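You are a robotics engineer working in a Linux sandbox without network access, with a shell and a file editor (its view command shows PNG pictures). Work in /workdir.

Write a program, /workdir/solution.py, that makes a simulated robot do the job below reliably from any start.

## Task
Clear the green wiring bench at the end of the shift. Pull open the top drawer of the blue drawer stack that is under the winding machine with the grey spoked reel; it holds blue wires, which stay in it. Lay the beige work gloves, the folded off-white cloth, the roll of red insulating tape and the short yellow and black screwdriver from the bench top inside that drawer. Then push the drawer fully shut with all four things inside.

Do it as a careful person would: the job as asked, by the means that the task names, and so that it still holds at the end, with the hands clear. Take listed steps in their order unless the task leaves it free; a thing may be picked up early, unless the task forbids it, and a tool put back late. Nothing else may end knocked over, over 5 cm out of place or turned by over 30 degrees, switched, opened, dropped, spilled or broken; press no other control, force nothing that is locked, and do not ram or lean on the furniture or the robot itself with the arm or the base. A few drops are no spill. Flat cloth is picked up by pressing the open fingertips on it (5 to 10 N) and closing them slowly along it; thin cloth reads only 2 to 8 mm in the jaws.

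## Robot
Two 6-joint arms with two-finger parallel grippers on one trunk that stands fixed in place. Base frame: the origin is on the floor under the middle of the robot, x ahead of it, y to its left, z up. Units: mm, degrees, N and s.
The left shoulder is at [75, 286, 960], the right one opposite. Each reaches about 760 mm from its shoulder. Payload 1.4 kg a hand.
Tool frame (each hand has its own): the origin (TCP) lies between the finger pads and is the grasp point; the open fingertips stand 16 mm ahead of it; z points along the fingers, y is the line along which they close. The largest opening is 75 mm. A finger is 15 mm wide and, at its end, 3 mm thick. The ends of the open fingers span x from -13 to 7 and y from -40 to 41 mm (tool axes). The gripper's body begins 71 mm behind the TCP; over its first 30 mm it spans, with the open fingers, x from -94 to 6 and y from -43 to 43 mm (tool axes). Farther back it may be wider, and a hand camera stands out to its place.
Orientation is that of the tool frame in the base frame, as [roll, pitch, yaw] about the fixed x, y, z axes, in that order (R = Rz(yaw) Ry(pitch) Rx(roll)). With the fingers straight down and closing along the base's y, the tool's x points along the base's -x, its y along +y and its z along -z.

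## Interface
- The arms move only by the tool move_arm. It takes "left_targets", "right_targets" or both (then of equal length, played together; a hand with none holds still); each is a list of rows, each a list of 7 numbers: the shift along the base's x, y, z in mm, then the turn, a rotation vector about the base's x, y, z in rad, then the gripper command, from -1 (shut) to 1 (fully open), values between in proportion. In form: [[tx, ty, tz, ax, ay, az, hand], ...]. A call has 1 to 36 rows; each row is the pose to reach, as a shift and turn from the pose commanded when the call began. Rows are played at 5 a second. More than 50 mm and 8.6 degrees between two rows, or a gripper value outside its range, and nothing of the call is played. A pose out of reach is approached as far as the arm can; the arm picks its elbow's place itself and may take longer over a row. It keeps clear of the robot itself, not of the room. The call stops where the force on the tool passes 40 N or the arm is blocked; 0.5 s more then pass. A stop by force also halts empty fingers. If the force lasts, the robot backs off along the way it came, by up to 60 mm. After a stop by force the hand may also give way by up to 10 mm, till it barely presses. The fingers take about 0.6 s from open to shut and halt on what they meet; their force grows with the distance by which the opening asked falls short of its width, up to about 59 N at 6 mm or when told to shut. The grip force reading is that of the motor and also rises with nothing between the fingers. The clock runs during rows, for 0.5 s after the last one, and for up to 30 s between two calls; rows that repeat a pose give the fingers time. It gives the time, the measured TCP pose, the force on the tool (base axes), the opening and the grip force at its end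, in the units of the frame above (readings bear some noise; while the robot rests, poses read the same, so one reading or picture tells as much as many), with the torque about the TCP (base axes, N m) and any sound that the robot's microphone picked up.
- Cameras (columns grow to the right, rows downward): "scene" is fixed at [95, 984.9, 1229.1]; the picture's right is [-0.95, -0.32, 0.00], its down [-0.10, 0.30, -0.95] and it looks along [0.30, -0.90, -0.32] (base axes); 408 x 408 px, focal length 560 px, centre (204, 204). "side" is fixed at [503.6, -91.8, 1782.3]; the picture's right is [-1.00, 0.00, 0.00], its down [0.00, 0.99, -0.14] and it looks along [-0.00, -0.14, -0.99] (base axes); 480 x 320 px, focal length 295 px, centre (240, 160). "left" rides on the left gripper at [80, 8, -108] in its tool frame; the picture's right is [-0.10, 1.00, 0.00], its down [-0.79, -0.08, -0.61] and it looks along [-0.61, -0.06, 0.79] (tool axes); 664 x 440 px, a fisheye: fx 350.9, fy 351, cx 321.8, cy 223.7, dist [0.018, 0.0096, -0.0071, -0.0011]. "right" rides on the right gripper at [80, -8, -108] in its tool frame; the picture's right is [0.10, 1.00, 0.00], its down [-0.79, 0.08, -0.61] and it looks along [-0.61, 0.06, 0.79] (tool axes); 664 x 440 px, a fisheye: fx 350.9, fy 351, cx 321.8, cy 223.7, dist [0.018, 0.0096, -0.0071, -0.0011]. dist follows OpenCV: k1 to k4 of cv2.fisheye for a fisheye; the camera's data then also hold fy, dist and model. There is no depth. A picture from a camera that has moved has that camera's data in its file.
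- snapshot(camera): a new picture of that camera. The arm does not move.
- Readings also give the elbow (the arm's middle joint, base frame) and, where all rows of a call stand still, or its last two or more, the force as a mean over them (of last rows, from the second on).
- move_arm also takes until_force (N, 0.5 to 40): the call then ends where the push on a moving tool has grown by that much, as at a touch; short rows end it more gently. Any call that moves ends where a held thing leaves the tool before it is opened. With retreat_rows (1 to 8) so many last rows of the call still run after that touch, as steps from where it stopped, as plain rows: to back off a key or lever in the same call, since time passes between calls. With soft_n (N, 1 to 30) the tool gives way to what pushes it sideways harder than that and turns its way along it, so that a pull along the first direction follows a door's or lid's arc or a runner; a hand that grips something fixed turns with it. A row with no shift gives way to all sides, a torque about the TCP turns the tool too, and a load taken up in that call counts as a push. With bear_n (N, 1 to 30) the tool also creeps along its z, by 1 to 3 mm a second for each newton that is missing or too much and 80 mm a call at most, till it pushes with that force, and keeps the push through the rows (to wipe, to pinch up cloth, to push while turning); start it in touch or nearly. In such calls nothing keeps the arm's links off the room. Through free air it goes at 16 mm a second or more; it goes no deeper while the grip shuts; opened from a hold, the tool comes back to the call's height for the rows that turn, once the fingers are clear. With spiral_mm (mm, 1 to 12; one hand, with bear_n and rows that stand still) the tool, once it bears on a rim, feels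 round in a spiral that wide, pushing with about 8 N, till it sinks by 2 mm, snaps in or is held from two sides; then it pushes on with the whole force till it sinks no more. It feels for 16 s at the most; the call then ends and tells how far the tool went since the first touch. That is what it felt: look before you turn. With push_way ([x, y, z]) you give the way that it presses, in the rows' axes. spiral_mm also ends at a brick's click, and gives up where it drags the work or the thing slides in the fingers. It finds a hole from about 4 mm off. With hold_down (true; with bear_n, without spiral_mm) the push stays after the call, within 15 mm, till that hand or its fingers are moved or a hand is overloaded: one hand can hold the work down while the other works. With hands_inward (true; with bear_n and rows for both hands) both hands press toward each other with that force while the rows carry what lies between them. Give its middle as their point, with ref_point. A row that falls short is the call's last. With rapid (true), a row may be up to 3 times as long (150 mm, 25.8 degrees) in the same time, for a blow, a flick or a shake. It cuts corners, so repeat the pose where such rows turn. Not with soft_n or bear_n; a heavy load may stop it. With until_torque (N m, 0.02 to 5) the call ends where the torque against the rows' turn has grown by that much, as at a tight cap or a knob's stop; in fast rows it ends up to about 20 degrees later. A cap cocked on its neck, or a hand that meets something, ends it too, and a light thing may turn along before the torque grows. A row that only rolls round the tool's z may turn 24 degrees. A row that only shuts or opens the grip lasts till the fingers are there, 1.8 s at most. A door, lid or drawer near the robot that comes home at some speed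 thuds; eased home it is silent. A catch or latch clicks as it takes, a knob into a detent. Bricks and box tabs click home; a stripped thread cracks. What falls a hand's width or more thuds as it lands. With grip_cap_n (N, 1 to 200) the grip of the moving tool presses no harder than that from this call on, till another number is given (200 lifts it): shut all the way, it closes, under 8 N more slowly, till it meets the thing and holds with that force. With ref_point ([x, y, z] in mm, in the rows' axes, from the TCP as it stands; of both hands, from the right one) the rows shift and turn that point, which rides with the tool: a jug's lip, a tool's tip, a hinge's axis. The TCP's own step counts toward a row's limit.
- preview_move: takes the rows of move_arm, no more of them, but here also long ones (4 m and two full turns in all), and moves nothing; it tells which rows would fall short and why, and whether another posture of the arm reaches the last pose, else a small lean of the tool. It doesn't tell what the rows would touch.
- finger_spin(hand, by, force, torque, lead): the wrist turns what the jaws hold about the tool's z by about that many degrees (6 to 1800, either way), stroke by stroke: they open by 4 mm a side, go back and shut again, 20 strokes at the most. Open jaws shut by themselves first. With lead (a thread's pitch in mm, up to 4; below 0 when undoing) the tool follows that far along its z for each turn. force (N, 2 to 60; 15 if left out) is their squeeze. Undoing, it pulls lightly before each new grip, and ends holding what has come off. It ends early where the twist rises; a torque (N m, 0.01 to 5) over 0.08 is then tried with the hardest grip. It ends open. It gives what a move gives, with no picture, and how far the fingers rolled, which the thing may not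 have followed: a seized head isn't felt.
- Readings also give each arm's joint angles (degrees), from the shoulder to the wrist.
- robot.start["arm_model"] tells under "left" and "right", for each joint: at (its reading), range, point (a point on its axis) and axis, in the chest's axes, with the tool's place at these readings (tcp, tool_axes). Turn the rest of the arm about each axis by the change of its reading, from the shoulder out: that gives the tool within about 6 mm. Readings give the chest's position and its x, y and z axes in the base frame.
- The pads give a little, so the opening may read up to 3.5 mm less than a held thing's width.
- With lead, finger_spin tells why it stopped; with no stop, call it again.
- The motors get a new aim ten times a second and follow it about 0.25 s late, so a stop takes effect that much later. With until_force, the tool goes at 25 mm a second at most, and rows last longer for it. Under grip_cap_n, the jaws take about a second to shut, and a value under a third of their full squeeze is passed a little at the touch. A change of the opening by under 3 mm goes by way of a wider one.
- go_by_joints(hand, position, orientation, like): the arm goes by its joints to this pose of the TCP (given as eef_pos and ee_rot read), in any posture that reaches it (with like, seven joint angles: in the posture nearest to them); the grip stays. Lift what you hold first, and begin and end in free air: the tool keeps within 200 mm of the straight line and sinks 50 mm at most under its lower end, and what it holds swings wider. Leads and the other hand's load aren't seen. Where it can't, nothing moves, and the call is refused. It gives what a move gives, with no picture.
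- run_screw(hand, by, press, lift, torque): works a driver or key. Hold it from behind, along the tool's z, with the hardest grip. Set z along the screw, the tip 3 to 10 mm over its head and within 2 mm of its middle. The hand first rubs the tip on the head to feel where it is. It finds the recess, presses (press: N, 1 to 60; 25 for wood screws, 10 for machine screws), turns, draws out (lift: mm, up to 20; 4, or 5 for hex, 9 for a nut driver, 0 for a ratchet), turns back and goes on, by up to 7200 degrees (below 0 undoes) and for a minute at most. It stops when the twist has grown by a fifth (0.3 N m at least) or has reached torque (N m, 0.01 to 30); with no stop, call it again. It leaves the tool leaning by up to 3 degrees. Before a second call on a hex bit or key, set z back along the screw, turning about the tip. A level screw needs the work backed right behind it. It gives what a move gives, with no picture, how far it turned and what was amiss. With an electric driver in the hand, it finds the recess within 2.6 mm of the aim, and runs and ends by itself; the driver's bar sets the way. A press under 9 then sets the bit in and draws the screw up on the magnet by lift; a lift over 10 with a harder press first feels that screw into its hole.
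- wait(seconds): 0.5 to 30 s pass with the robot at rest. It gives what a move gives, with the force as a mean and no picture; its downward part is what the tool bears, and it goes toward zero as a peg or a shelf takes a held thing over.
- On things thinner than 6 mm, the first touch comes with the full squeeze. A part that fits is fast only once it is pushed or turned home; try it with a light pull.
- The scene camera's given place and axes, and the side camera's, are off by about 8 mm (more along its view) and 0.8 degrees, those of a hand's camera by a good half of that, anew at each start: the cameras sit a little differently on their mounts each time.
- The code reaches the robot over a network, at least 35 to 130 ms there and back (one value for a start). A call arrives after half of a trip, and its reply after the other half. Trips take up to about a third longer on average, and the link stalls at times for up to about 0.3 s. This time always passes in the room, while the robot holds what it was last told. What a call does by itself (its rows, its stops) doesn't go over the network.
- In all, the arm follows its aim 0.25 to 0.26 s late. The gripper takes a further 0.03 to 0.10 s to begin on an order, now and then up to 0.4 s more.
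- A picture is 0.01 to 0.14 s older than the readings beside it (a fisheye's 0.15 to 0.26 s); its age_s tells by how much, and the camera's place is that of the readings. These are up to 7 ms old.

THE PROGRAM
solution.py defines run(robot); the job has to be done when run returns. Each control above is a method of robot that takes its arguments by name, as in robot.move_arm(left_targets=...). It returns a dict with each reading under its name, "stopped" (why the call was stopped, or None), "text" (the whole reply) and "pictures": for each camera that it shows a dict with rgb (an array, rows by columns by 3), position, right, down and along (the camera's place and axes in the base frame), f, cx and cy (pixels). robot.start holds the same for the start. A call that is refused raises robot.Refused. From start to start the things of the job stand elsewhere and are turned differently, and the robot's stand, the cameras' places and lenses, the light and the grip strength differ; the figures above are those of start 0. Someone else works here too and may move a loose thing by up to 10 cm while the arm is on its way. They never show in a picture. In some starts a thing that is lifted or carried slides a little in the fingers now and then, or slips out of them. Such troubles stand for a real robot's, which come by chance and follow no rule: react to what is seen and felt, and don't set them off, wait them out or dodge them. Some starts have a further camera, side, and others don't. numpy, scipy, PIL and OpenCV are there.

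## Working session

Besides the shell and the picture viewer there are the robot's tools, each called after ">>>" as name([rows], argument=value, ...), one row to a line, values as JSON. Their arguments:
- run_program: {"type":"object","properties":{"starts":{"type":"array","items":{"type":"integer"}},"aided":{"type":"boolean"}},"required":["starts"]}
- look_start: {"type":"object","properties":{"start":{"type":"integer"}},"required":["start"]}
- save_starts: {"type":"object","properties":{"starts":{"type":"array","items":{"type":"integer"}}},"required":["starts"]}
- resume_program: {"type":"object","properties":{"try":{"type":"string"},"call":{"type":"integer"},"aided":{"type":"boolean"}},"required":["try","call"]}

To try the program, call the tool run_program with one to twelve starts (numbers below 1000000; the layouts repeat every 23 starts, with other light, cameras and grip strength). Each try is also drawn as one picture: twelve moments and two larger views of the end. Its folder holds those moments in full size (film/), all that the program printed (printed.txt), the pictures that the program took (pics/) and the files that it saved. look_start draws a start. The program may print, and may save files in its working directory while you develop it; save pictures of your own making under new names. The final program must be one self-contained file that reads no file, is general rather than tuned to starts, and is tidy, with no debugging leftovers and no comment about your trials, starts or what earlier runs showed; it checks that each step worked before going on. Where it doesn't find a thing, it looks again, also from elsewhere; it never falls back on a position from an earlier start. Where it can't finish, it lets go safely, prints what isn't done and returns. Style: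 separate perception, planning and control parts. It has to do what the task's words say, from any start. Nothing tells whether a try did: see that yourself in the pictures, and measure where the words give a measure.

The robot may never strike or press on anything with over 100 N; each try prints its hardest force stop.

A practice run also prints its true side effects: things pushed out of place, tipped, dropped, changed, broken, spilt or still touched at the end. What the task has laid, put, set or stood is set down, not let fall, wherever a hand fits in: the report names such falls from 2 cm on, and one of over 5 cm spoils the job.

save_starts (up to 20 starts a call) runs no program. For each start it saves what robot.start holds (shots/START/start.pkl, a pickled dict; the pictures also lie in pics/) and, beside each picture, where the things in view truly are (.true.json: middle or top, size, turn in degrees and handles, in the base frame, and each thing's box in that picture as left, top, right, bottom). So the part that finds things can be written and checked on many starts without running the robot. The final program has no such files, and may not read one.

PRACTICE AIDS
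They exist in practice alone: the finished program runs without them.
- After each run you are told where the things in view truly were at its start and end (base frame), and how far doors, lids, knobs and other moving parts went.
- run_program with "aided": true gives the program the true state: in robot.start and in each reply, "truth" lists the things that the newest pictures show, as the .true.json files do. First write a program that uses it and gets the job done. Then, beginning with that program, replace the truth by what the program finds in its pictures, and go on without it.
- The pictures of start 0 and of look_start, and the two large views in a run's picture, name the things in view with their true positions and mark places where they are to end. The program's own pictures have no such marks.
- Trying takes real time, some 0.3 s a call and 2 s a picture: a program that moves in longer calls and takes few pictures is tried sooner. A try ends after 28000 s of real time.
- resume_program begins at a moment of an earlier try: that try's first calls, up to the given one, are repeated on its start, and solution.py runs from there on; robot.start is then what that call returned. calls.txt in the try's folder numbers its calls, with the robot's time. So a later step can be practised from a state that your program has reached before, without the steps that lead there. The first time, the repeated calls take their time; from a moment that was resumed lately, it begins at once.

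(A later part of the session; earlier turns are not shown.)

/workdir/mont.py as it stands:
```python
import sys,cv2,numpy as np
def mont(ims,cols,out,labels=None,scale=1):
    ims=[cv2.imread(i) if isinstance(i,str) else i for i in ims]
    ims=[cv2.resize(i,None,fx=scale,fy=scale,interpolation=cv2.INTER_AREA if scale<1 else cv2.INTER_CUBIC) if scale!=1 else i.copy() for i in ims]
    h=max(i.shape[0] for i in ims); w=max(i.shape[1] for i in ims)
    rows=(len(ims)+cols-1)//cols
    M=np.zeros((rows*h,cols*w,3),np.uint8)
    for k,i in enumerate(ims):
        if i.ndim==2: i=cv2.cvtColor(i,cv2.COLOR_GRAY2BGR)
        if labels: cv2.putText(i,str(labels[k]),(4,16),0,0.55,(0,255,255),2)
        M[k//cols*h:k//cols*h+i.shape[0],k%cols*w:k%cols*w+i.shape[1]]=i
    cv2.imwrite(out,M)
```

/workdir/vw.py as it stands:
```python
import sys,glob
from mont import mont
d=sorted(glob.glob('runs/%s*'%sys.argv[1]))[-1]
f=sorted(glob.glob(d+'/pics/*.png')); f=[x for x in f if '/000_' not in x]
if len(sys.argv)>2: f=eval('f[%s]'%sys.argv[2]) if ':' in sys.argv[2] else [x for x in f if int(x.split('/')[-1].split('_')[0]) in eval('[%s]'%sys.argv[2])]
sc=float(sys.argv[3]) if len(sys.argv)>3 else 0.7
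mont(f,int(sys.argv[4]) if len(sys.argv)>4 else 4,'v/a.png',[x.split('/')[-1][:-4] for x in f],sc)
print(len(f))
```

>>> run_program(starts=[253,254,255,256,257,258,259,260,261,262,263,264])

```text
start 253: the program ran to its end; ended at 394 s after 224 calls; force stops 0; side effects: none; picture: runs/037_start253/film.png
truly, at the start (base frame, mm): blue wire drawer middle [768.0, -145.0, 641.0], slid to 0.0 (shut 0.0, open 400.0); work gloves middle [486.0, -228.0, 813.0], turned 45.0 degrees; wiping cloth middle [530.0, -503.0, 803.0], its own corners [[530.0, -595.0, 801.0], [535.0, -592.0, 803.0], [531.0, -589.0, 804.0], [526.0, -590.0, 806.0]], 27% lying open; insulating tape middle [696.0, -55.0, 809.0], turned 153.0 degrees; stubby screwdriver middle [305.0, -414.0, 816.0], turned 176.0 degrees; terminal crimper power switch middle [316.0, -599.0, 1030.0], turned to 0.0 degrees (shut 0.0, open 90.0)
truly, at the end (base frame, mm): blue wire drawer middle [767.0, -145.0, 641.0], slid to 1.0 (shut 0.0, open 400.0); work gloves middle [893.0, -192.0, 632.0], turned 44.0 degrees; wiping cloth middle [815.0, -174.0, 630.0], its own corners [[813.0, -82.0, 606.0], [806.0, -90.0, 606.0], [793.0, -103.0, 606.0], [781.0, -115.0, 606.0]], 22% lying open; insulating tape middle [721.0, -279.0, 614.0], turned 107.0 degrees; stubby screwdriver middle [770.0, -352.0, 621.0], turned -45.0 degrees; terminal crimper crimp button middle [270.0, -652.0, 1035.0], slid to -0.0 (shut 0.0, open 4.0); terminal crimper power switch middle [316.0, -599.0, 1030.0], turned to 0.0 degrees (shut 0.0, open 90.0); terminal crimper ram middle [345.0, -670.0, 925.0], slid to -0.0 (shut 0.0, open 22.0); motor wire middle [-24.0, -752.0, 807.0], turned -135.0 degrees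; motor wire middle [-1.0, -773.0, 807.0], turned -132.0 degrees; motor wire middle [19.0, -793.0, 807.0], turned -137.0 degrees; wire tray middle [7.0, -785.0, 807.0], turned -135.0 degrees; motor wire middle [40.0, -817.0, 807.0], turned -138.0 degrees; fume extractor power switch middle [153.0, -946.0, 858.0], turned to 0.0 degrees (shut 0.0, open 90.0)
truly, parts that move: blue wire drawer slides from 0 (shut) to 400 (open) mm: 0 at the start, 0 to 376 on the way, 1 at the end; terminal crimper power switch turns from 0 (shut) to 90 (open) degrees: 0 at the start, 0 to 0 on the way, 0 at the end; terminal crimper crimp button slides from 0 (shut) to 4 (open) mm: -0 at the start, -0 to -0 on the way, -0 at the end; terminal crimper ram slides from 0 (shut) to 22 (open) mm: -0 at the start, -0 to -0 on the way, -0 at the end; fume extractor power switch turns from 0 (shut) to 90 (open) degrees: 0 at the start, 0 to 0 on the way, 0 at the end; lead coiler zero button slides from 0 (shut) to 4 (open) mm: -0 at the start, -0 to -0 on the way, -0 at the end; gland drawer slides from 0 (shut) to 400 (open) mm: 0 at the start, 0 to 0 on the way, 0 at the end; bearing heater power switch turns from 0 (shut) to 90 (open) degrees: 0 at the start, 0 to 0 on the way, 0 at the end
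The bench is cleared and the drawer is shut.

start 254: the program ran to its end; ended at 387 s after 235 calls; force stops 0; side effects: none; picture: runs/037_start254/film.png
truly, at the start (base frame, mm): blue wire drawer middle [768.0, -216.0, 641.0], slid to 0.0 (shut 0.0, open 400.0); work gloves middle [486.0, -298.0, 813.0], turned 45.0 degrees; wiping cloth middle [530.0, -573.0, 803.0], its own corners [[530.0, -666.0, 801.0], [535.0, -662.0, 803.0], [531.0, -660.0, 804.0], [526.0, -660.0, 806.0]], 27% lying open; insulating tape middle [750.0, -129.0, 809.0], turned -122.0 degrees; stubby screwdriver middle [366.0, -508.0, 816.0], turned -68.0 degrees; terminal crimper power switch middle [316.0, -670.0, 1030.0], turned to 0.0 degrees (shut 0.0, open 90.0)
truly, at the end (base frame, mm): blue wire drawer middle [766.0, -215.0, 641.0], slid to 1.5 (shut 0.0, open 400.0); work gloves middle [896.0, -263.0, 632.0], turned 41.0 degrees; wiping cloth middle [850.0, -207.0, 640.0], its own corners [[792.0, -203.0, 606.0], [920.0, -145.0, 606.0], [850.0, -282.0, 651.0], [836.0, -228.0, 619.0]], 25% lying open; insulating tape middle [721.0, -341.0, 614.0], turned -172.0 degrees; stubby screwdriver middle [794.0, -414.0, 621.0], turned -51.0 degrees; terminal crimper power switch middle [316.0, -670.0, 1030.0], turned to 0.0 degrees (shut 0.0, open 90.0); terminal crimper ram middle [345.0, -741.0, 925.0], slid to -0.0 (shut 0.0, open 22.0); motor wire middle [-24.0, -823.0, 807.0], turned -135.0 degrees; motor wire middle [-1.0, -844.0, 807.0], turned -132.0 degrees; motor wire middle [19.0, -864.0, 807.0], turned -137.0 degrees; wire tray middle [7.0, -856.0, 807.0], turned -135.0 degrees
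truly, parts that move: blue wire drawer slides from 0 (shut) to 400 (open) mm: 0 at the start, 0 to 375.2 on the way, 1.5 at the end; terminal crimper power switch turns from 0 (shut) to 90 (open) degrees: 0 at the start, 0 to 0 on the way, 0 at the end; terminal crimper ram slides from 0 (shut) to 22 (open) mm: -0 at the start, -0 to -0 on the way, -0 at the end; lead coiler zero button slides from 0 (shut) to 4 (open) mm: -0 at the start, -0 to -0 on the way, -0 at the end; gland drawer slides from 0 (shut) to 400 (open) mm: 0 at the start, 0 to 0 on the way, 0 at the end; solder drawer slides from 0 (shut) to 400 (open) mm: 0 at the start, 0 to 0 on the way, 0 at the end; lead coiler crank turns from 0 (shut) to 360 (open) degrees: 0 at the start, 0 to 0 on the way, 0 at the end; terminal crimper crimp button slides from 0 (shut) to 4 (open) mm: -0 at the start, -0 to -0 on the way, -0 at the end
The bench is cleared and the drawer is shut.

start 255: the program ran to its end; ended at 539 s after 311 calls; force stops 2, the hardest at 40 N; side effects: none; picture: runs/037_start255/film.png
truly, at the start (base frame, mm): blue wire drawer middle [746.0, 190.0, 641.0], slid to 0.0 (shut 0.0, open 400.0); work gloves middle [604.0, -67.0, 813.0], turned 90.0 degrees; wiping cloth middle [830.0, -230.0, 803.0], its own corners [[896.0, -296.0, 801.0], [897.0, -290.0, 803.0], [893.0, -291.0, 804.0], [889.0, -295.0, 806.0]], 27% lying open; insulating tape middle [610.0, 212.0, 809.0], turned -60.0 degrees; stubby screwdriver middle [628.0, -319.0, 816.0], turned 124.0 degrees
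truly, at the end (base frame, mm): blue wire drawer middle [361.0, 190.0, 641.0], slid to 384.9 (shut 0.0, open 400.0); work gloves middle [511.0, 245.0, 632.0], turned 85.0 degrees; blue wire drawer top [405.0, 190.0, 605.0], turned -90.0 degrees; wiping cloth middle [486.0, 178.0, 656.0], its own corners [[546.0, 179.0, 665.0], [551.0, 187.0, 668.0], [560.0, 170.0, 658.0], [555.0, 166.0, 658.0]], 21% lying open; insulating tape middle [440.0, 42.0, 614.0], turned -124.0 degrees; stubby screwdriver middle [432.0, 100.0, 619.0], turned 169.0 degrees
truly, parts that move: blue wire drawer slides from 0 (shut) to 400 (open) mm: 0 at the start, 0 to 400 on the way, 384.9 at the end; lead coiler zero button slides from 0 (shut) to 4 (open) mm: -0 at the start, -0 to -0 on the way, -0 at the end; gland drawer slides from 0 (shut) to 400 (open) mm: 0 at the start, 0 to 0 on the way, 0 at the end; bearing heater power switch turns from 0 (shut) to 90 (open) degrees: 0 at the start, 0 to 0 on the way, 0 at the end; solder drawer slides from 0 (shut) to 400 (open) mm: 0 at the start, 0 to 0 on the way, 0 at the end; bearing heater start button slides from 0 (shut) to 4 (open) mm: -0 at the start, -0 to -0 on the way, -0 at the end; lead coiler crank turns from 0 (shut) to 360 (open) degrees: 0 at the start, 0 to 0 on the way, 0 at the end; terminal crimper power switch turns from 0 (shut) to 90 (open) degrees: 0 at the start, 0 to 0 on the way, 0 at the end
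the drawer has not gone along with the hand
the cloth is out of reach
the left arm was stopped: stopped in row 4 (left hand): the force on the tool passed its limit at 40 N (the readings are from after the stop); the commanded pose is now the measured one
the left arm was stopped: stopped in row 3 (left hand): the force on the tool passed its limit at 40 N (the readings are from after the stop); the commanded pose is now the measured one
the fingers did not get the handle
the fingers did not get the handle
Not done: the drawer is not shut

start 256: the program ran to its end; ended at 401 s after 209 calls; force stops 0; side effects: none; picture: runs/037_start256/film.png
truly, at the start (base frame, mm): blue wire drawer middle [662.0, -251.0, 641.0], slid to 0.0 (shut 0.0, open 400.0); work gloves middle [380.0, -334.0, 813.0], turned 45.0 degrees; wiping cloth middle [424.0, -609.0, 803.0], its own corners [[424.0, -701.0, 801.0], [429.0, -698.0, 803.0], [425.0, -695.0, 804.0], [420.0, -696.0, 806.0]], 27% lying open; insulating tape middle [624.0, -151.0, 809.0], turned 14.0 degrees; stubby screwdriver middle [284.0, -525.0, 816.0], turned 2.0 degrees; terminal crimper power switch middle [210.0, -705.0, 1030.0], turned to 0.0 degrees (shut 0.0, open 90.0); lead coiler zero button middle [652.0, -313.0, 870.0], slid to -0.0 (shut 0.0, open 4.0); terminal crimper ram middle [239.0, -776.0, 925.0], slid to -0.0 (shut 0.0, open 22.0); terminal crimper crimp button middle [164.0, -758.0, 1035.0], slid to -0.0 (shut 0.0, open 4.0)
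truly, at the end (base frame, mm): blue wire drawer middle [661.0, -251.0, 641.0], slid to 0.8 (shut 0.0, open 400.0); work gloves middle [770.0, -327.0, 632.0], turned 40.0 degrees; wiping cloth middle [691.0, -263.0, 629.0], its own corners [[638.0, -303.0, 607.0], [651.0, -232.0, 607.0], [722.0, -269.0, 606.0], [697.0, -279.0, 615.0]], 24% lying open; insulating tape middle [557.0, -391.0, 614.0], turned -29.0 degrees; stubby screwdriver middle [578.0, -394.0, 640.0], turned -75.0 degrees; terminal crimper power switch middle [210.0, -705.0, 1030.0], turned to 0.0 degrees (shut 0.0, open 90.0); terminal crimper crimp button middle [164.0, -758.0, 1035.0], slid to -0.0 (shut 0.0, open 4.0); terminal crimper ram middle [239.0, -776.0, 925.0], slid to -0.0 (shut 0.0, open 22.0)
truly, parts that move: blue wire drawer slides from 0 (shut) to 400 (open) mm: 0 at the start, 0 to 345.1 on the way, 0.8 at the end; terminal crimper power switch turns from 0 (shut) to 90 (open) degrees: 0 at the start, 0 to 0 on the way, 0 at the end; lead coiler zero button slides from 0 (shut) to 4 (open) mm: -0 at the start, -0 to -0 on the way, -0 at the end; terminal crimper ram slides from 0 (shut) to 22 (open) mm: -0 at the start, -0 to -0 on the way, -0 at the end; terminal crimper crimp button slides from 0 (shut) to 4 (open) mm: -0 at the start, -0 to -0 on the way, -0 at the end; gland drawer slides from 0 (shut) to 400 (open) mm: 0 at the start, 0 to 0 on the way, 0 at the end; bearing heater power switch turns from 0 (shut) to 90 (open) degrees: 0 at the start, 0 to 0 on the way, 0 at the end; bearing heater start button slides from 0 (shut) to 4 (open) mm: -0 at the start, -0 to -0 on the way, -0 at the end
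the tape is not where it was
the screwdriver has moved
The bench is cleared and the drawer is shut.

start 257: the program ran to its end; ended at 351 s after 205 calls; force stops 0; side effects: none; picture: runs/037_start257/film.png
truly, at the start (base frame, mm): blue wire drawer middle [732.0, -181.0, 641.0], slid to 0.0 (shut 0.0, open 400.0); work gloves middle [450.0, -263.0, 813.0], turned 45.0 degrees; wiping cloth middle [495.0, -538.0, 803.0], its own corners [[494.0, -631.0, 801.0], [499.0, -627.0, 803.0], [496.0, -625.0, 804.0], [491.0, -625.0, 806.0]], 27% lying open; insulating tape middle [622.0, -122.0, 809.0], turned -18.0 degrees; stubby screwdriver middle [286.0, -466.0, 816.0], turned 171.0 degrees; terminal crimper power switch middle [281.0, -634.0, 1030.0], turned to 0.0 degrees (shut 0.0, open 90.0); lead coiler zero button middle [723.0, -242.0, 870.0], slid to -0.0 (shut 0.0, open 4.0)
truly, at the end (base frame, mm): blue wire drawer middle [732.0, -180.0, 641.0], slid to 0.8 (shut 0.0, open 400.0); work gloves middle [867.0, -234.0, 632.0], turned 38.0 degrees; wiping cloth middle [813.0, -174.0, 631.0], its own corners [[771.0, -128.0, 612.0], [773.0, -132.0, 611.0], [809.0, -124.0, 607.0], [811.0, -124.0, 606.0]], 23% lying open; insulating tape middle [702.0, -296.0, 614.0], turned -62.0 degrees; stubby screwdriver middle [739.0, -378.0, 621.0], turned -59.0 degrees; terminal crimper power switch middle [281.0, -634.0, 1030.0], turned to 0.0 degrees (shut 0.0, open 90.0); terminal crimper crimp button middle [235.0, -687.0, 1035.0], slid to -0.0 (shut 0.0, open 4.0); terminal crimper ram middle [310.0, -706.0, 925.0], slid to -0.0 (shut 0.0, open 22.0); motor wire middle [-59.0, -788.0, 807.0], turned -135.0 degrees; motor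 wire middle [-37.0, -808.0, 807.0], turned -132.0 degrees; motor wire middle [-16.0, -828.0, 807.0], turned -137.0 degrees; wire tray middle [-28.0, -820.0, 807.0], turned -135.0 degrees; motor wire middle [5.0, -853.0, 807.0], turned -138.0 degrees
truly, parts that move: blue wire drawer slides from 0 (shut) to 400 (open) mm: 0 at the start, 0 to 373.4 on the way, 0.8 at the end; terminal crimper power switch turns from 0 (shut) to 90 (open) degrees: 0 at the start, 0 to 0 on the way, 0 at the end; lead coiler zero button slides from 0 (shut) to 4 (open) mm: -0 at the start, -0 to -0 on the way, -0 at the end; terminal crimper ram slides from 0 (shut) to 22 (open) mm: -0 at the start, -0 to -0 on the way, -0 at the end; gland drawer slides from 0 (shut) to 400 (open) mm: 0 at the start, 0 to 0 on the way, 0 at the end; solder drawer slides from 0 (shut) to 400 (open) mm: 0 at the start, 0 to 0 on the way, 0 at the end; terminal crimper crimp button slides from 0 (shut) to 4 (open) mm: -0 at the start, -0 to -0 on the way, -0 at the end; lead coiler crank turns from 0 (shut) to 360 (open) degrees: 0 at the start, 0 to 0 on the way, 0 at the end
The bench is cleared and the drawer is shut.

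start 258: the program ran to its end; ended at 381 s after 217 calls; force stops 0; side effects: none; picture: runs/037_start258/film.png
truly, at the start (base frame, mm): blue wire drawer middle [732.0, -181.0, 641.0], slid to 0.0 (shut 0.0, open 400.0); work gloves middle [450.0, -263.0, 813.0], turned 45.0 degrees; wiping cloth middle [495.0, -538.0, 803.0], its own corners [[494.0, -631.0, 801.0], [499.0, -627.0, 803.0], [496.0, -625.0, 804.0], [491.0, -625.0, 806.0]], 27% lying open; insulating tape middle [701.0, -139.0, 809.0], turned 28.0 degrees; stubby screwdriver middle [258.0, -449.0, 816.0], turned -147.0 degrees; terminal crimper power switch middle [281.0, -634.0, 1030.0], turned to 0.0 degrees (shut 0.0, open 90.0); lead coiler zero button middle [723.0, -242.0, 870.0], slid to -0.0 (shut 0.0, open 4.0)
truly, at the end (base frame, mm): blue wire drawer middle [732.0, -180.0, 641.0], slid to 0.9 (shut 0.0, open 400.0); work gloves middle [861.0, -231.0, 632.0], turned 38.0 degrees; wiping cloth middle [801.0, -178.0, 630.0], its own corners [[779.0, -135.0, 607.0], [779.0, -136.0, 608.0], [845.0, -195.0, 606.0], [831.0, -207.0, 606.0]], 24% lying open; insulating tape middle [674.0, -312.0, 614.0], turned -31.0 degrees; stubby screwdriver middle [699.0, -336.0, 639.0], turned 136.0 degrees; terminal crimper power switch middle [281.0, -634.0, 1030.0], turned to 0.0 degrees (shut 0.0, open 90.0); terminal crimper crimp button middle [235.0, -687.0, 1035.0], slid to -0.0 (shut 0.0, open 4.0); terminal crimper ram middle [310.0, -706.0, 925.0], slid to -0.0 (shut 0.0, open 22.0); motor wire middle [-59.0, -788.0, 807.0], turned -135.0 degrees; motor wire middle [-37.0, -808.0, 807.0], turned -132.0 degrees; motor wire middle [-16.0, -828.0, 807.0],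 turned -137.0 degrees; wire tray middle [-28.0, -820.0, 807.0], turned -135.0 degrees; motor wire middle [5.0, -853.0, 807.0], turned -138.0 degrees
truly, parts that move: blue wire drawer slides from 0 (shut) to 400 (open) mm: 0 at the start, 0 to 373.6 on the way, 0.9 at the end; terminal crimper power switch turns from 0 (shut) to 90 (open) degrees: 0 at the start, 0 to 0 on the way, 0 at the end; lead coiler zero button slides from 0 (shut) to 4 (open) mm: -0 at the start, -0 to -0 on the way, -0 at the end; terminal crimper ram slides from 0 (shut) to 22 (open) mm: -0 at the start, -0 to -0 on the way, -0 at the end; gland drawer slides from 0 (shut) to 400 (open) mm: 0 at the start, 0 to 0 on the way, 0 at the end; bearing heater power switch turns from 0 (shut) to 90 (open) degrees: 0 at the start, 0 to 0 on the way, 0 at the end; bearing heater start button slides from 0 (shut) to 4 (open) mm: -0 at the start, -0 to -0 on the way, -0 at the end; solder drawer slides from 0 (shut) to 400 (open) mm: 0 at the start, 0 to 0 on the way, 0 at the end
The bench is cleared and the drawer is shut.

start 259: the program ran to its end; ended at 381 s after 226 calls; force stops 0; side effects: none; picture: runs/037_start259/film.png
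truly, at the start (base frame, mm): blue wire drawer middle [803.0, -181.0, 641.0], slid to 0.0 (shut 0.0, open 400.0); work gloves middle [521.0, -263.0, 813.0], turned 45.0 degrees; wiping cloth middle [566.0, -538.0, 803.0], its own corners [[565.0, -631.0, 801.0], [570.0, -627.0, 803.0], [567.0, -625.0, 804.0], [562.0, -625.0, 806.0]], 27% lying open; insulating tape middle [790.0, -52.0, 809.0], turned -33.0 degrees; stubby screwdriver middle [343.0, -442.0, 816.0], turned -135.0 degrees; terminal crimper power switch middle [351.0, -634.0, 1030.0], turned to 0.0 degrees (shut 0.0, open 90.0)
truly, at the end (base frame, mm): blue wire drawer middle [802.0, -180.0, 641.0], slid to 0.9 (shut 0.0, open 400.0); work gloves middle [930.0, -226.0, 632.0], turned 37.0 degrees; wiping cloth middle [830.0, -205.0, 624.0], its own corners [[845.0, -128.0, 607.0], [842.0, -129.0, 616.0], [826.0, -132.0, 615.0], [811.0, -140.0, 617.0]], 21% lying open; insulating tape middle [761.0, -292.0, 614.0], turned -74.0 degrees; stubby screwdriver middle [787.0, -358.0, 621.0], turned 151.0 degrees; terminal crimper crimp button middle [305.0, -687.0, 1035.0], slid to -0.0 (shut 0.0, open 4.0); terminal crimper power switch middle [351.0, -634.0, 1030.0], turned to 0.0 degrees (shut 0.0, open 90.0); terminal crimper ram middle [380.0, -706.0, 925.0], slid to -0.0 (shut 0.0, open 22.0); motor wire middle [12.0, -788.0, 807.0], turned -135.0 degrees; motor wire middle [34.0, -808.0, 807.0], turned -132.0 degrees; wire tray middle [42.0, -820.0, 807.0], turned -135.0 degrees; motor wire middle [54.0, -828.0, 807.0], turned -137.0 degrees; motor wire middle [75.0, -853.0, 807.0], turned -138.0 degrees
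truly, parts that move: blue wire drawer slides from 0 (shut) to 400 (open) mm: 0 at the start, 0 to 372 on the way, 0.9 at the end; terminal crimper power switch turns from 0 (shut) to 90 (open) degrees: 0 at the start, 0 to 0 on the way, 0 at the end; terminal crimper crimp button slides from 0 (shut) to 4 (open) mm: -0 at the start, -0 to -0 on the way, -0 at the end; terminal crimper ram slides from 0 (shut) to 22 (open) mm: -0 at the start, -0 to -0 on the way, -0 at the end; lead coiler zero button slides from 0 (shut) to 4 (open) mm: -0 at the start, -0 to -0 on the way, -0 at the end; gland drawer slides from 0 (shut) to 400 (open) mm: 0 at the start, 0 to 0 on the way, 0 at the end; bearing heater power switch turns from 0 (shut) to 90 (open) degrees: 0 at the start, 0 to 0 on the way, 0 at the end; lead coiler crank turns from 0 (shut) to 360 (open) degrees: 0 at the start, 0 to 0 on the way, 0 at the end
The bench is cleared and the drawer is shut.

start 260: the program ran to its end; ended at 377 s after 222 calls; force stops 0; side effects: none; picture: runs/037_start260/film.png
truly, at the start (base frame, mm): blue wire drawer middle [732.0, -181.0, 641.0], slid to 0.0 (shut 0.0, open 400.0); work gloves middle [450.0, -263.0, 813.0], turned 45.0 degrees; wiping cloth middle [495.0, -538.0, 803.0], its own corners [[494.0, -631.0, 801.0], [499.0, -627.0, 803.0], [496.0, -625.0, 804.0], [491.0, -625.0, 806.0]], 27% lying open; insulating tape middle [655.0, -76.0, 809.0], turned -163.0 degrees; stubby screwdriver middle [224.0, -477.0, 816.0], turned 138.0 degrees; terminal crimper crimp button middle [235.0, -687.0, 1035.0], slid to -0.0 (shut 0.0, open 4.0); lead coiler zero button middle [723.0, -242.0, 870.0], slid to -0.0 (shut 0.0, open 4.0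)
truly, at the end (base frame, mm): blue wire drawer middle [732.0, -180.0, 641.0], slid to 0.6 (shut 0.0, open 400.0); work gloves middle [865.0, -227.0, 632.0], turned 40.0 degrees; wiping cloth middle [800.0, -190.0, 631.0], its own corners [[797.0, -101.0, 606.0], [793.0, -108.0, 606.0], [782.0, -119.0, 606.0], [810.0, -232.0, 606.0]], 21% lying open; insulating tape middle [680.0, -310.0, 614.0], turned 142.0 degrees; stubby screwdriver middle [708.0, -334.0, 639.0], turned 130.0 degrees; terminal crimper power switch middle [281.0, -634.0, 1030.0], turned to 0.0 degrees (shut 0.0, open 90.0); terminal crimper crimp button middle [235.0, -687.0, 1035.0], slid to -0.0 (shut 0.0, open 4.0); terminal crimper ram middle [310.0, -706.0, 925.0], slid to -0.0 (shut 0.0, open 22.0); motor wire middle [-59.0, -788.0, 807.0], turned -135.0 degrees; motor wire middle [-37.0, -808.0, 807.0], turned -132.0 degrees; motor wire middle [-16.0, -828.0, 807.0], turned -137.0 degrees; wire tray middle [-28.0, -820.0, 807.0], turned -135.0 degrees; motor wire middle [5.0, -853.0, 807.0], turned -138.0 degrees
truly, parts that move: blue wire drawer slides from 0 (shut) to 400 (open) mm: 0 at the start, 0 to 374.2 on the way, 0.6 at the end; terminal crimper crimp button slides from 0 (shut) to 4 (open) mm: -0 at the start, -0 to -0 on the way, -0 at the end; lead coiler zero button slides from 0 (shut) to 4 (open) mm: -0 at the start, -0 to -0 on the way, -0 at the end; terminal crimper ram slides from 0 (shut) to 22 (open) mm: -0 at the start, -0 to -0 on the way, -0 at the end; gland drawer slides from 0 (shut) to 400 (open) mm: 0 at the start, 0 to 0 on the way, 0 at the end; bearing heater start button slides from 0 (shut) to 4 (open) mm: -0 at the start, -0 to -0 on the way, -0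 at the end; solder drawer slides from 0 (shut) to 400 (open) mm: 0 at the start, 0 to 0 on the way, 0 at the end; terminal crimper power switch turns from 0 (shut) to 90 (open) degrees: 0 at the start, 0 to 0 on the way, 0 at the end
The bench is cleared and the drawer is shut.

start 261: the program ran to its end; ended at 388 s after 205 calls; force stops 0; side effects: none; picture: runs/037_start261/film.png
truly, at the start (base frame, mm): blue wire drawer middle [662.0, -322.0, 641.0], slid to 0.0 (shut 0.0, open 400.0); work gloves middle [380.0, -404.0, 813.0], turned 45.0 degrees; wiping cloth middle [424.0, -679.0, 803.0], its own corners [[424.0, -772.0, 801.0], [429.0, -768.0, 803.0], [425.0, -766.0, 804.0], [420.0, -766.0, 806.0]], 27% lying open; insulating tape middle [616.0, -257.0, 809.0], turned -109.0 degrees; stubby screwdriver middle [198.0, -567.0, 816.0], turned 22.0 degrees; lead coiler zero button middle [652.0, -383.0, 870.0], slid to -0.0 (shut 0.0, open 4.0)
truly, at the end (base frame, mm): blue wire drawer middle [661.0, -321.0, 641.0], slid to 0.9 (shut 0.0, open 400.0); work gloves middle [762.0, -414.0, 632.0], turned 49.0 degrees; wiping cloth middle [679.0, -351.0, 626.0], its own corners [[664.0, -413.0, 606.0], [616.0, -349.0, 613.0], [722.0, -313.0, 606.0], [670.0, -362.0, 606.0]], 26% lying open; insulating tape middle [827.0, -228.0, 614.0], turned -67.0 degrees; stubby screwdriver middle [579.0, -440.0, 622.0], turned 111.0 degrees; terminal crimper power switch middle [210.0, -776.0, 1030.0], turned to 0.0 degrees (shut 0.0, open 90.0); terminal crimper crimp button middle [164.0, -829.0, 1035.0], slid to -0.0 (shut 0.0, open 4.0); terminal crimper ram middle [239.0, -847.0, 925.0], slid to -0.0 (shut 0.0, open 22.0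)
truly, parts that move: blue wire drawer slides from 0 (shut) to 400 (open) mm: 0 at the start, 0 to 350.6 on the way, 0.9 at the end; lead coiler zero button slides from 0 (shut) to 4 (open) mm: -0 at the start, -0 to -0 on the way, -0 at the end; terminal crimper power switch turns from 0 (shut) to 90 (open) degrees: 0 at the start, 0 to 0 on the way, 0 at the end; terminal crimper crimp button slides from 0 (shut) to 4 (open) mm: -0 at the start, -0 to -0 on the way, -0 at the end; terminal crimper ram slides from 0 (shut) to 22 (open) mm: -0 at the start, -0 to -0 on the way, -0 at the end; gland drawer slides from 0 (shut) to 400 (open) mm: 0 at the start, 0 to 0 on the way, 0 at the end; bearing heater power switch turns from 0 (shut) to 90 (open) degrees: 0 at the start, 0 to 0 on the way, 0 at the end; bearing heater start button slides from 0 (shut) to 4 (open) mm: -0 at the start, -0 to -0 on the way, -0 at the end
The bench is cleared and the drawer is shut.

start 262: the program ran to its end; ended at 387 s after 220 calls; force stops 0; side effects: none; picture: runs/037_start262/film.png
truly, at the start (base frame, mm): blue wire drawer middle [803.0, -181.0, 641.0], slid to 0.0 (shut 0.0, open 400.0); work gloves middle [521.0, -263.0, 813.0], turned 45.0 degrees; wiping cloth middle [566.0, -538.0, 803.0], its own corners [[565.0, -631.0, 801.0], [570.0, -627.0, 803.0], [567.0, -625.0, 804.0], [562.0, -625.0, 806.0]], 27% lying open; insulating tape middle [751.0, -69.0, 809.0], turned 11.0 degrees; stubby screwdriver middle [349.0, -424.0, 816.0], turned -178.0 degrees; terminal crimper power switch middle [351.0, -634.0, 1030.0], turned to 0.0 degrees (shut 0.0, open 90.0); terminal crimper crimp button middle [305.0, -687.0, 1035.0], slid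 to -0.0 (shut 0.0, open 4.0)
truly, at the end (base frame, mm): blue wire drawer middle [802.0, -180.0, 641.0], slid to 1.3 (shut 0.0, open 400.0); work gloves middle [960.0, -230.0, 633.0], turned 34.0 degrees; wiping cloth middle [806.0, -293.0, 621.0], its own corners [[922.0, -314.0, 657.0], [788.0, -162.0, 611.0], [726.0, -223.0, 610.0], [825.0, -336.0, 606.0]], 38% lying open; insulating tape middle [771.0, -295.0, 620.0], turned -31.0 degrees; stubby screwdriver middle [796.0, -324.0, 633.0], turned 150.0 degrees; terminal crimper crimp button middle [305.0, -687.0, 1035.0], slid to -0.0 (shut 0.0, open 4.0); terminal crimper power switch middle [351.0, -634.0, 1030.0], turned to 0.0 degrees (shut 0.0, open 90.0); terminal crimper ram middle [380.0, -706.0, 925.0], slid to -0.0 (shut 0.0, open 22.0); motor wire middle [12.0, -788.0, 807.0], turned -135.0 degrees; motor wire middle [34.0, -808.0, 807.0], turned -132.0 degrees; motor wire middle [54.0, -828.0, 807.0], turned -137.0 degrees; wire tray middle [42.0, -820.0, 807.0], turned -135.0 degrees; motor wire middle [75.0, -853.0, 807.0], turned -138.0 degrees
truly, parts that move: blue wire drawer slides from 0 (shut) to 400 (open) mm: 0 at the start, 0 to 374.9 on the way, 1.3 at the end; terminal crimper power switch turns from 0 (shut) to 90 (open) degrees: 0 at the start, 0 to 0 on the way, 0 at the end; terminal crimper crimp button slides from 0 (shut) to 4 (open) mm: -0 at the start, -0 to -0 on the way, -0 at the end; terminal crimper ram slides from 0 (shut) to 22 (open) mm: -0 at the start, -0 to -0 on the way, -0 at the end; lead coiler zero button slides from 0 (shut) to 4 (open) mm: -0 at the start, -0 to -0 on the way, -0 at the end; gland drawer slides from 0 (shut) to 400 (open) mm: 0 at the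 start, 0 to 0 on the way, 0 at the end; solder drawer slides from 0 (shut) to 400 (open) mm: 0 at the start, 0 to 0 on the way, 0 at the end; lead coiler crank turns from 0 (shut) to 360 (open) degrees: 0 at the start, 0 to 0 on the way, 0 at the end
the cloth slipped from the fingers
The bench is cleared and the drawer is shut.

start 263: the program ran to its end; ended at 376 s after 224 calls; force stops 0; side effects: none; picture: runs/037_start263/film.png
truly, at the start (base frame, mm): blue wire drawer middle [732.0, -181.0, 641.0], slid to 0.0 (shut 0.0, open 400.0); work gloves middle [450.0, -263.0, 813.0], turned 45.0 degrees; wiping cloth middle [495.0, -538.0, 803.0], its own corners [[494.0, -631.0, 801.0], [499.0, -627.0, 803.0], [496.0, -625.0, 804.0], [491.0, -625.0, 806.0]], 27% lying open; insulating tape middle [667.0, -180.0, 809.0], turned -129.0 degrees; stubby screwdriver middle [295.0, -413.0, 816.0], turned 88.0 degrees; terminal crimper power switch middle [281.0, -634.0, 1030.0], turned to 0.0 degrees (shut 0.0, open 90.0); lead coiler zero button middle [723.0, -242.0, 870.0], slid to -0.0 (shut 0.0, open 4.0)
truly, at the end (base frame, mm): blue wire drawer middle [731.0, -180.0, 641.0], slid to 1.0 (shut 0.0, open 400.0); work gloves middle [863.0, -235.0, 632.0], turned 35.0 degrees; wiping cloth middle [811.0, -181.0, 629.0], its own corners [[812.0, -87.0, 606.0], [810.0, -93.0, 606.0], [818.0, -106.0, 606.0], [807.0, -116.0, 606.0]], 23% lying open; insulating tape middle [691.0, -303.0, 614.0], turned -158.0 degrees; stubby screwdriver middle [710.0, -352.0, 621.0], turned 45.0 degrees; terminal crimper power switch middle [281.0, -634.0, 1030.0], turned to 0.0 degrees (shut 0.0, open 90.0); terminal crimper crimp button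 middle [235.0, -687.0, 1035.0], slid to -0.0 (shut 0.0, open 4.0); terminal crimper ram middle [310.0, -706.0, 925.0], slid to -0.0 (shut 0.0, open 22.0); motor wire middle [-59.0, -788.0, 807.0], turned -135.0 degrees; motor wire middle [-37.0, -808.0, 807.0], turned -132.0 degrees; motor wire middle [-16.0, -828.0, 807.0], turned -137.0 degrees; wire tray middle [-28.0, -820.0, 807.0], turned -135.0 degrees; motor wire middle [5.0, -853.0, 807.0], turned -138.0 degrees
truly, parts that move: blue wire drawer slides from 0 (shut) to 400 (open) mm: 0 at the start, 0 to 370.2 on the way, 1 at the end; terminal crimper power switch turns from 0 (shut) to 90 (open) degrees: 0 at the start, 0 to 0 on the way, 0 at the end; lead coiler zero button slides from 0 (shut) to 4 (open) mm: -0 at the start, -0 to -0 on the way, -0 at the end; terminal crimper ram slides from 0 (shut) to 22 (open) mm: -0 at the start, -0 to -0 on the way, -0 at the end; gland drawer slides from 0 (shut) to 400 (open) mm: 0 at the start, 0 to 0 on the way, 0 at the end; bearing heater power switch turns from 0 (shut) to 90 (open) degrees: 0 at the start, 0 to 0 on the way, 0 at the end; lead coiler crank turns from 0 (shut) to 360 (open) degrees: 0 at the start, 0 to 0 on the way, 0 at the end; solder drawer slides from 0 (shut) to 400 (open) mm: 0 at the start, 0 to 0 on the way, 0 at the end
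The bench is cleared and the drawer is shut.

start 264: the program ran to its end; ended at 403 s after 239 calls; force stops 0; side effects: none; picture: runs/037_start264/film.png
truly, at the start (base frame, mm): blue wire drawer middle [803.0, -181.0, 641.0], slid to 0.0 (shut 0.0, open 400.0); work gloves middle [521.0, -263.0, 813.0], turned 45.0 degrees; wiping cloth middle [566.0, -538.0, 803.0], its own corners [[565.0, -631.0, 801.0], [570.0, -627.0, 803.0], [567.0, -625.0, 804.0], [562.0, -625.0, 806.0]], 27% lying open; insulating tape middle [737.0, -51.0, 809.0], turned -92.0 degrees; stubby screwdriver middle [458.0, -471.0, 816.0], turned -48.0 degrees
truly, at the end (base frame, mm): blue wire drawer middle [802.0, -180.0, 641.0], slid to 1.0 (shut 0.0, open 400.0); work gloves middle [916.0, -207.0, 619.0], turned 44.0 degrees; wiping cloth middle [824.0, -194.0, 628.0], its own corners [[824.0, -105.0, 615.0], [826.0, -118.0, 606.0], [835.0, -211.0, 606.0], [825.0, -219.0, 606.0]], 23% lying open; insulating tape middle [752.0, -309.0, 614.0], turned -158.0 degrees; stubby screwdriver middle [830.0, -373.0, 621.0], turned -32.0 degrees; terminal crimper crimp button middle [305.0, -687.0, 1035.0], slid to -0.0 (shut 0.0, open 4.0); terminal crimper power switch middle [351.0, -634.0, 1030.0], turned to 0.0 degrees (shut 0.0, open 90.0); terminal crimper ram middle [380.0, -706.0, 925.0], slid to -0.0 (shut 0.0, open 22.0); motor wire middle [12.0, -788.0, 807.0], turned -135.0 degrees; motor wire middle [34.0, -808.0, 807.0], turned -132.0 degrees; wire tray middle [42.0, -820.0, 807.0], turned -135.0 degrees; motor wire middle [75.0, -853.0, 807.0], turned -138.0 degrees
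truly, parts that move: blue wire drawer slides from 0 (shut) to 400 (open) mm: 0 at the start, 0 to 377.3 on the way, 1 at the end; terminal crimper crimp button slides from 0 (shut) to 4 (open) mm: -0 at the start, -0 to -0 on the way, -0 at the end; terminal crimper power switch turns from 0 (shut) to 90 (open) degrees: 0 at the start, 0 to 0 on the way, 0 at the end; terminal crimper ram slides from 0 (shut) to 22 (open) mm: -0 at the start, -0 to -0 on the way, -0 at the end; lead coiler zero button slides from 0 (shut) to 4 (open) mm: -0 at the start, -0 to -0 on the way, -0 at the end; gland drawer slides from 0 (shut) to 400 (open) mm: 0 at the start, 0 to 0 on the way, 0 at the end; solder drawer slides from 0 (shut) to 400 (open) mm: 0 at the start, 0 to 0 on the way, 0 at the end; lead coiler crank turns from 0 (shut) to 360 (open) degrees: 0 at the start, 0 to 0 on the way, 0 at the end
the drawer is not fully shut
The bench is cleared and the drawer is shut.
```

View /workdir/runs/037_start255/film.png

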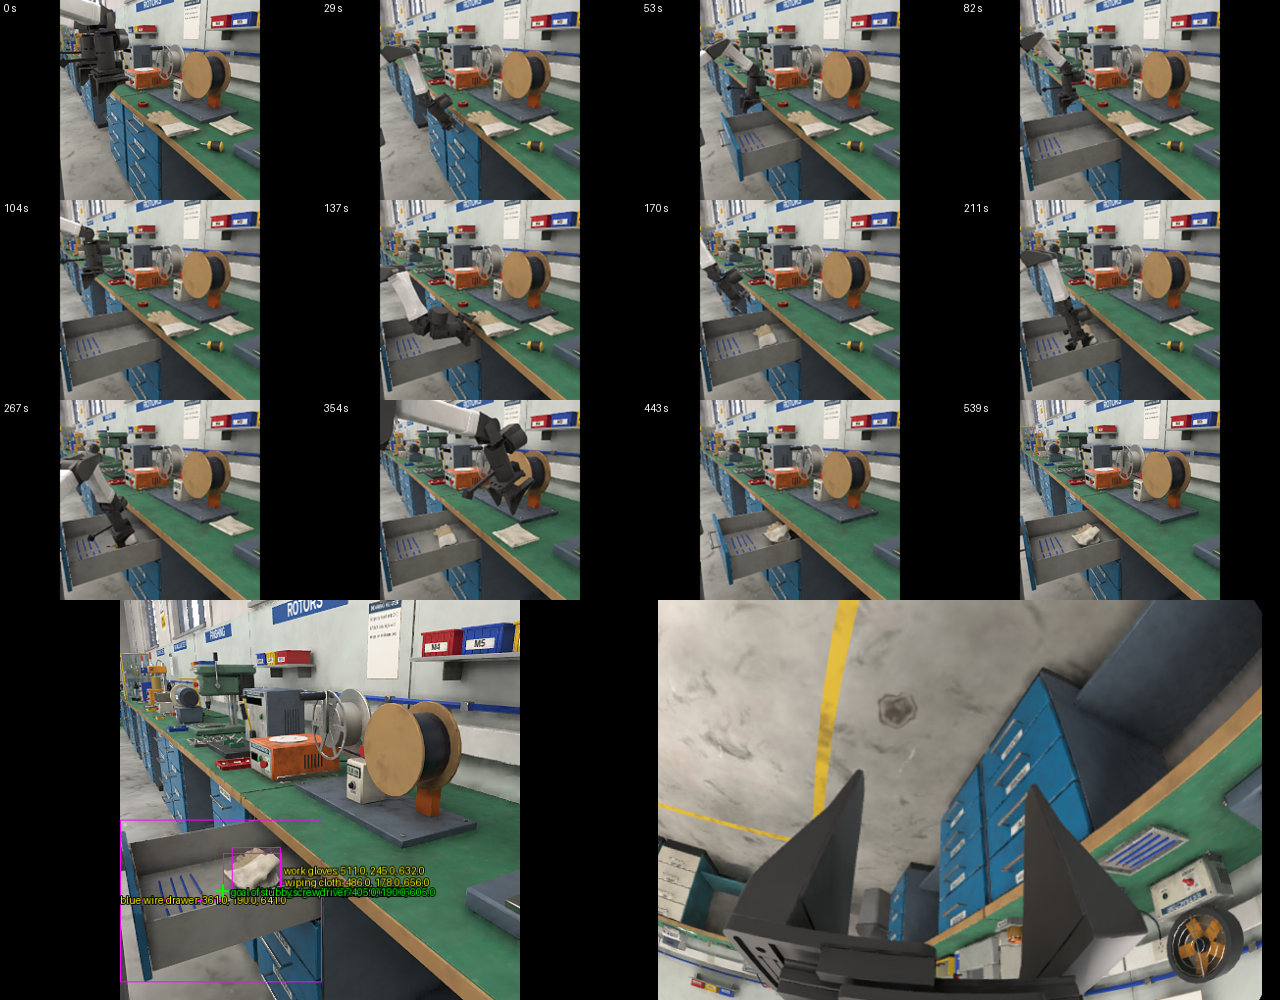

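```bash
cd /workdir && ls runs/037_start255/pics | grep png | tr '\n' ' '; grep -n snapshot runs/037_start255/calls.txt | cut -d: -f2 | awk '{printf "%s(%s) ",$1,$2}'; echo; tail -42 runs/037_start255/calls.txt | awk '{printf "%s(%s)%s ",$1,$2,substr($4,1,1)}'; python vw.py 037_start255 "-12:" 0.7 4
```

```text
000_left.png 000_right.png 000_scene.png 000_side.png 006_left.png 008_left.png 024_left.png 028_left.png 030_left.png 034_left.png 049_left.png 053_left.png 055_left.png 059_left.png 074_left.png 077_left.png 080_left.png 083_left.png 086_left.png 090_left.png 122_left.png 125_left.png 127_left.png 141_left.png 165_left.png 169_right.png 174_right.png 189_right.png 209_right.png 212_right.png 217_right.png 233_right.png 236_right.png 241_right.png 255_right.png 258_right.png 260_right.png 275_right.png 284_right.png 286_right.png 289_right.png 301_right.png 304_right.png 309_left.png 312_left.png 319_left.png 322_left.png 331_left.png 335_left.png 343_left.png 346_left.png 4(17.9) 6(20.0) 18(39.7) 21(46.7) 23(49.8) 26(53.4) 38(71.2) 41(76.1) 43(79.4) 46(82.9) 58(99.0) 61(104.2) 63(108.0) 65(113.6) 67(122.8) 70(129.6) 97(176.2) 99(179.7) 101(182.3) 114(198.7) 135(225.2) 139(236.4) 143(240.6) 157(259.6) 175(283.1) 178(295.7) 182(299.5) 197(320.4) 200(327.4) 204(331.6) 218(348.1) 220(353.9) 222(356.8) 236(384.8) 244(402.4) 246(408.3) 249(411.9) 260(427.9) 263(432.6) 267(450.3) 270(453.4) 276(467.7) 279(471.0) 288(488.1) 291(491.6) 299(508.5) 302(511.3) 
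270(453.4)s 271(455.7)m 272(457.1)m 273(458.2)m 274(466.4)m 275(467.6)m 276(467.7)s 277(470.1)m 278(470.9)m 279(471.0)s 280(473.0)m 281(474.0)m 282(474.8)m 283(476.2)m 284(477.6)m 285(478.7)m 286(487.0)m 287(488.0)m 288(488.1)s 289(490.5)m 290(491.5)m 291(491.6)s 292(493.6)m 293(494.4)m 294(495.6)m 295(498.4)m 296(499.8)m 297(500.9)m 298(508.4)m 299(508.5)s 300(510.4)m 301(511.2)m 302(511.3)s 303(513.0)m 304(513.8)m 305(514.6)m 306(515.8)m 307(516.6)m 308(519.6)m 309(521.0)m 310(522.1)m 311(539.0)m 12
```

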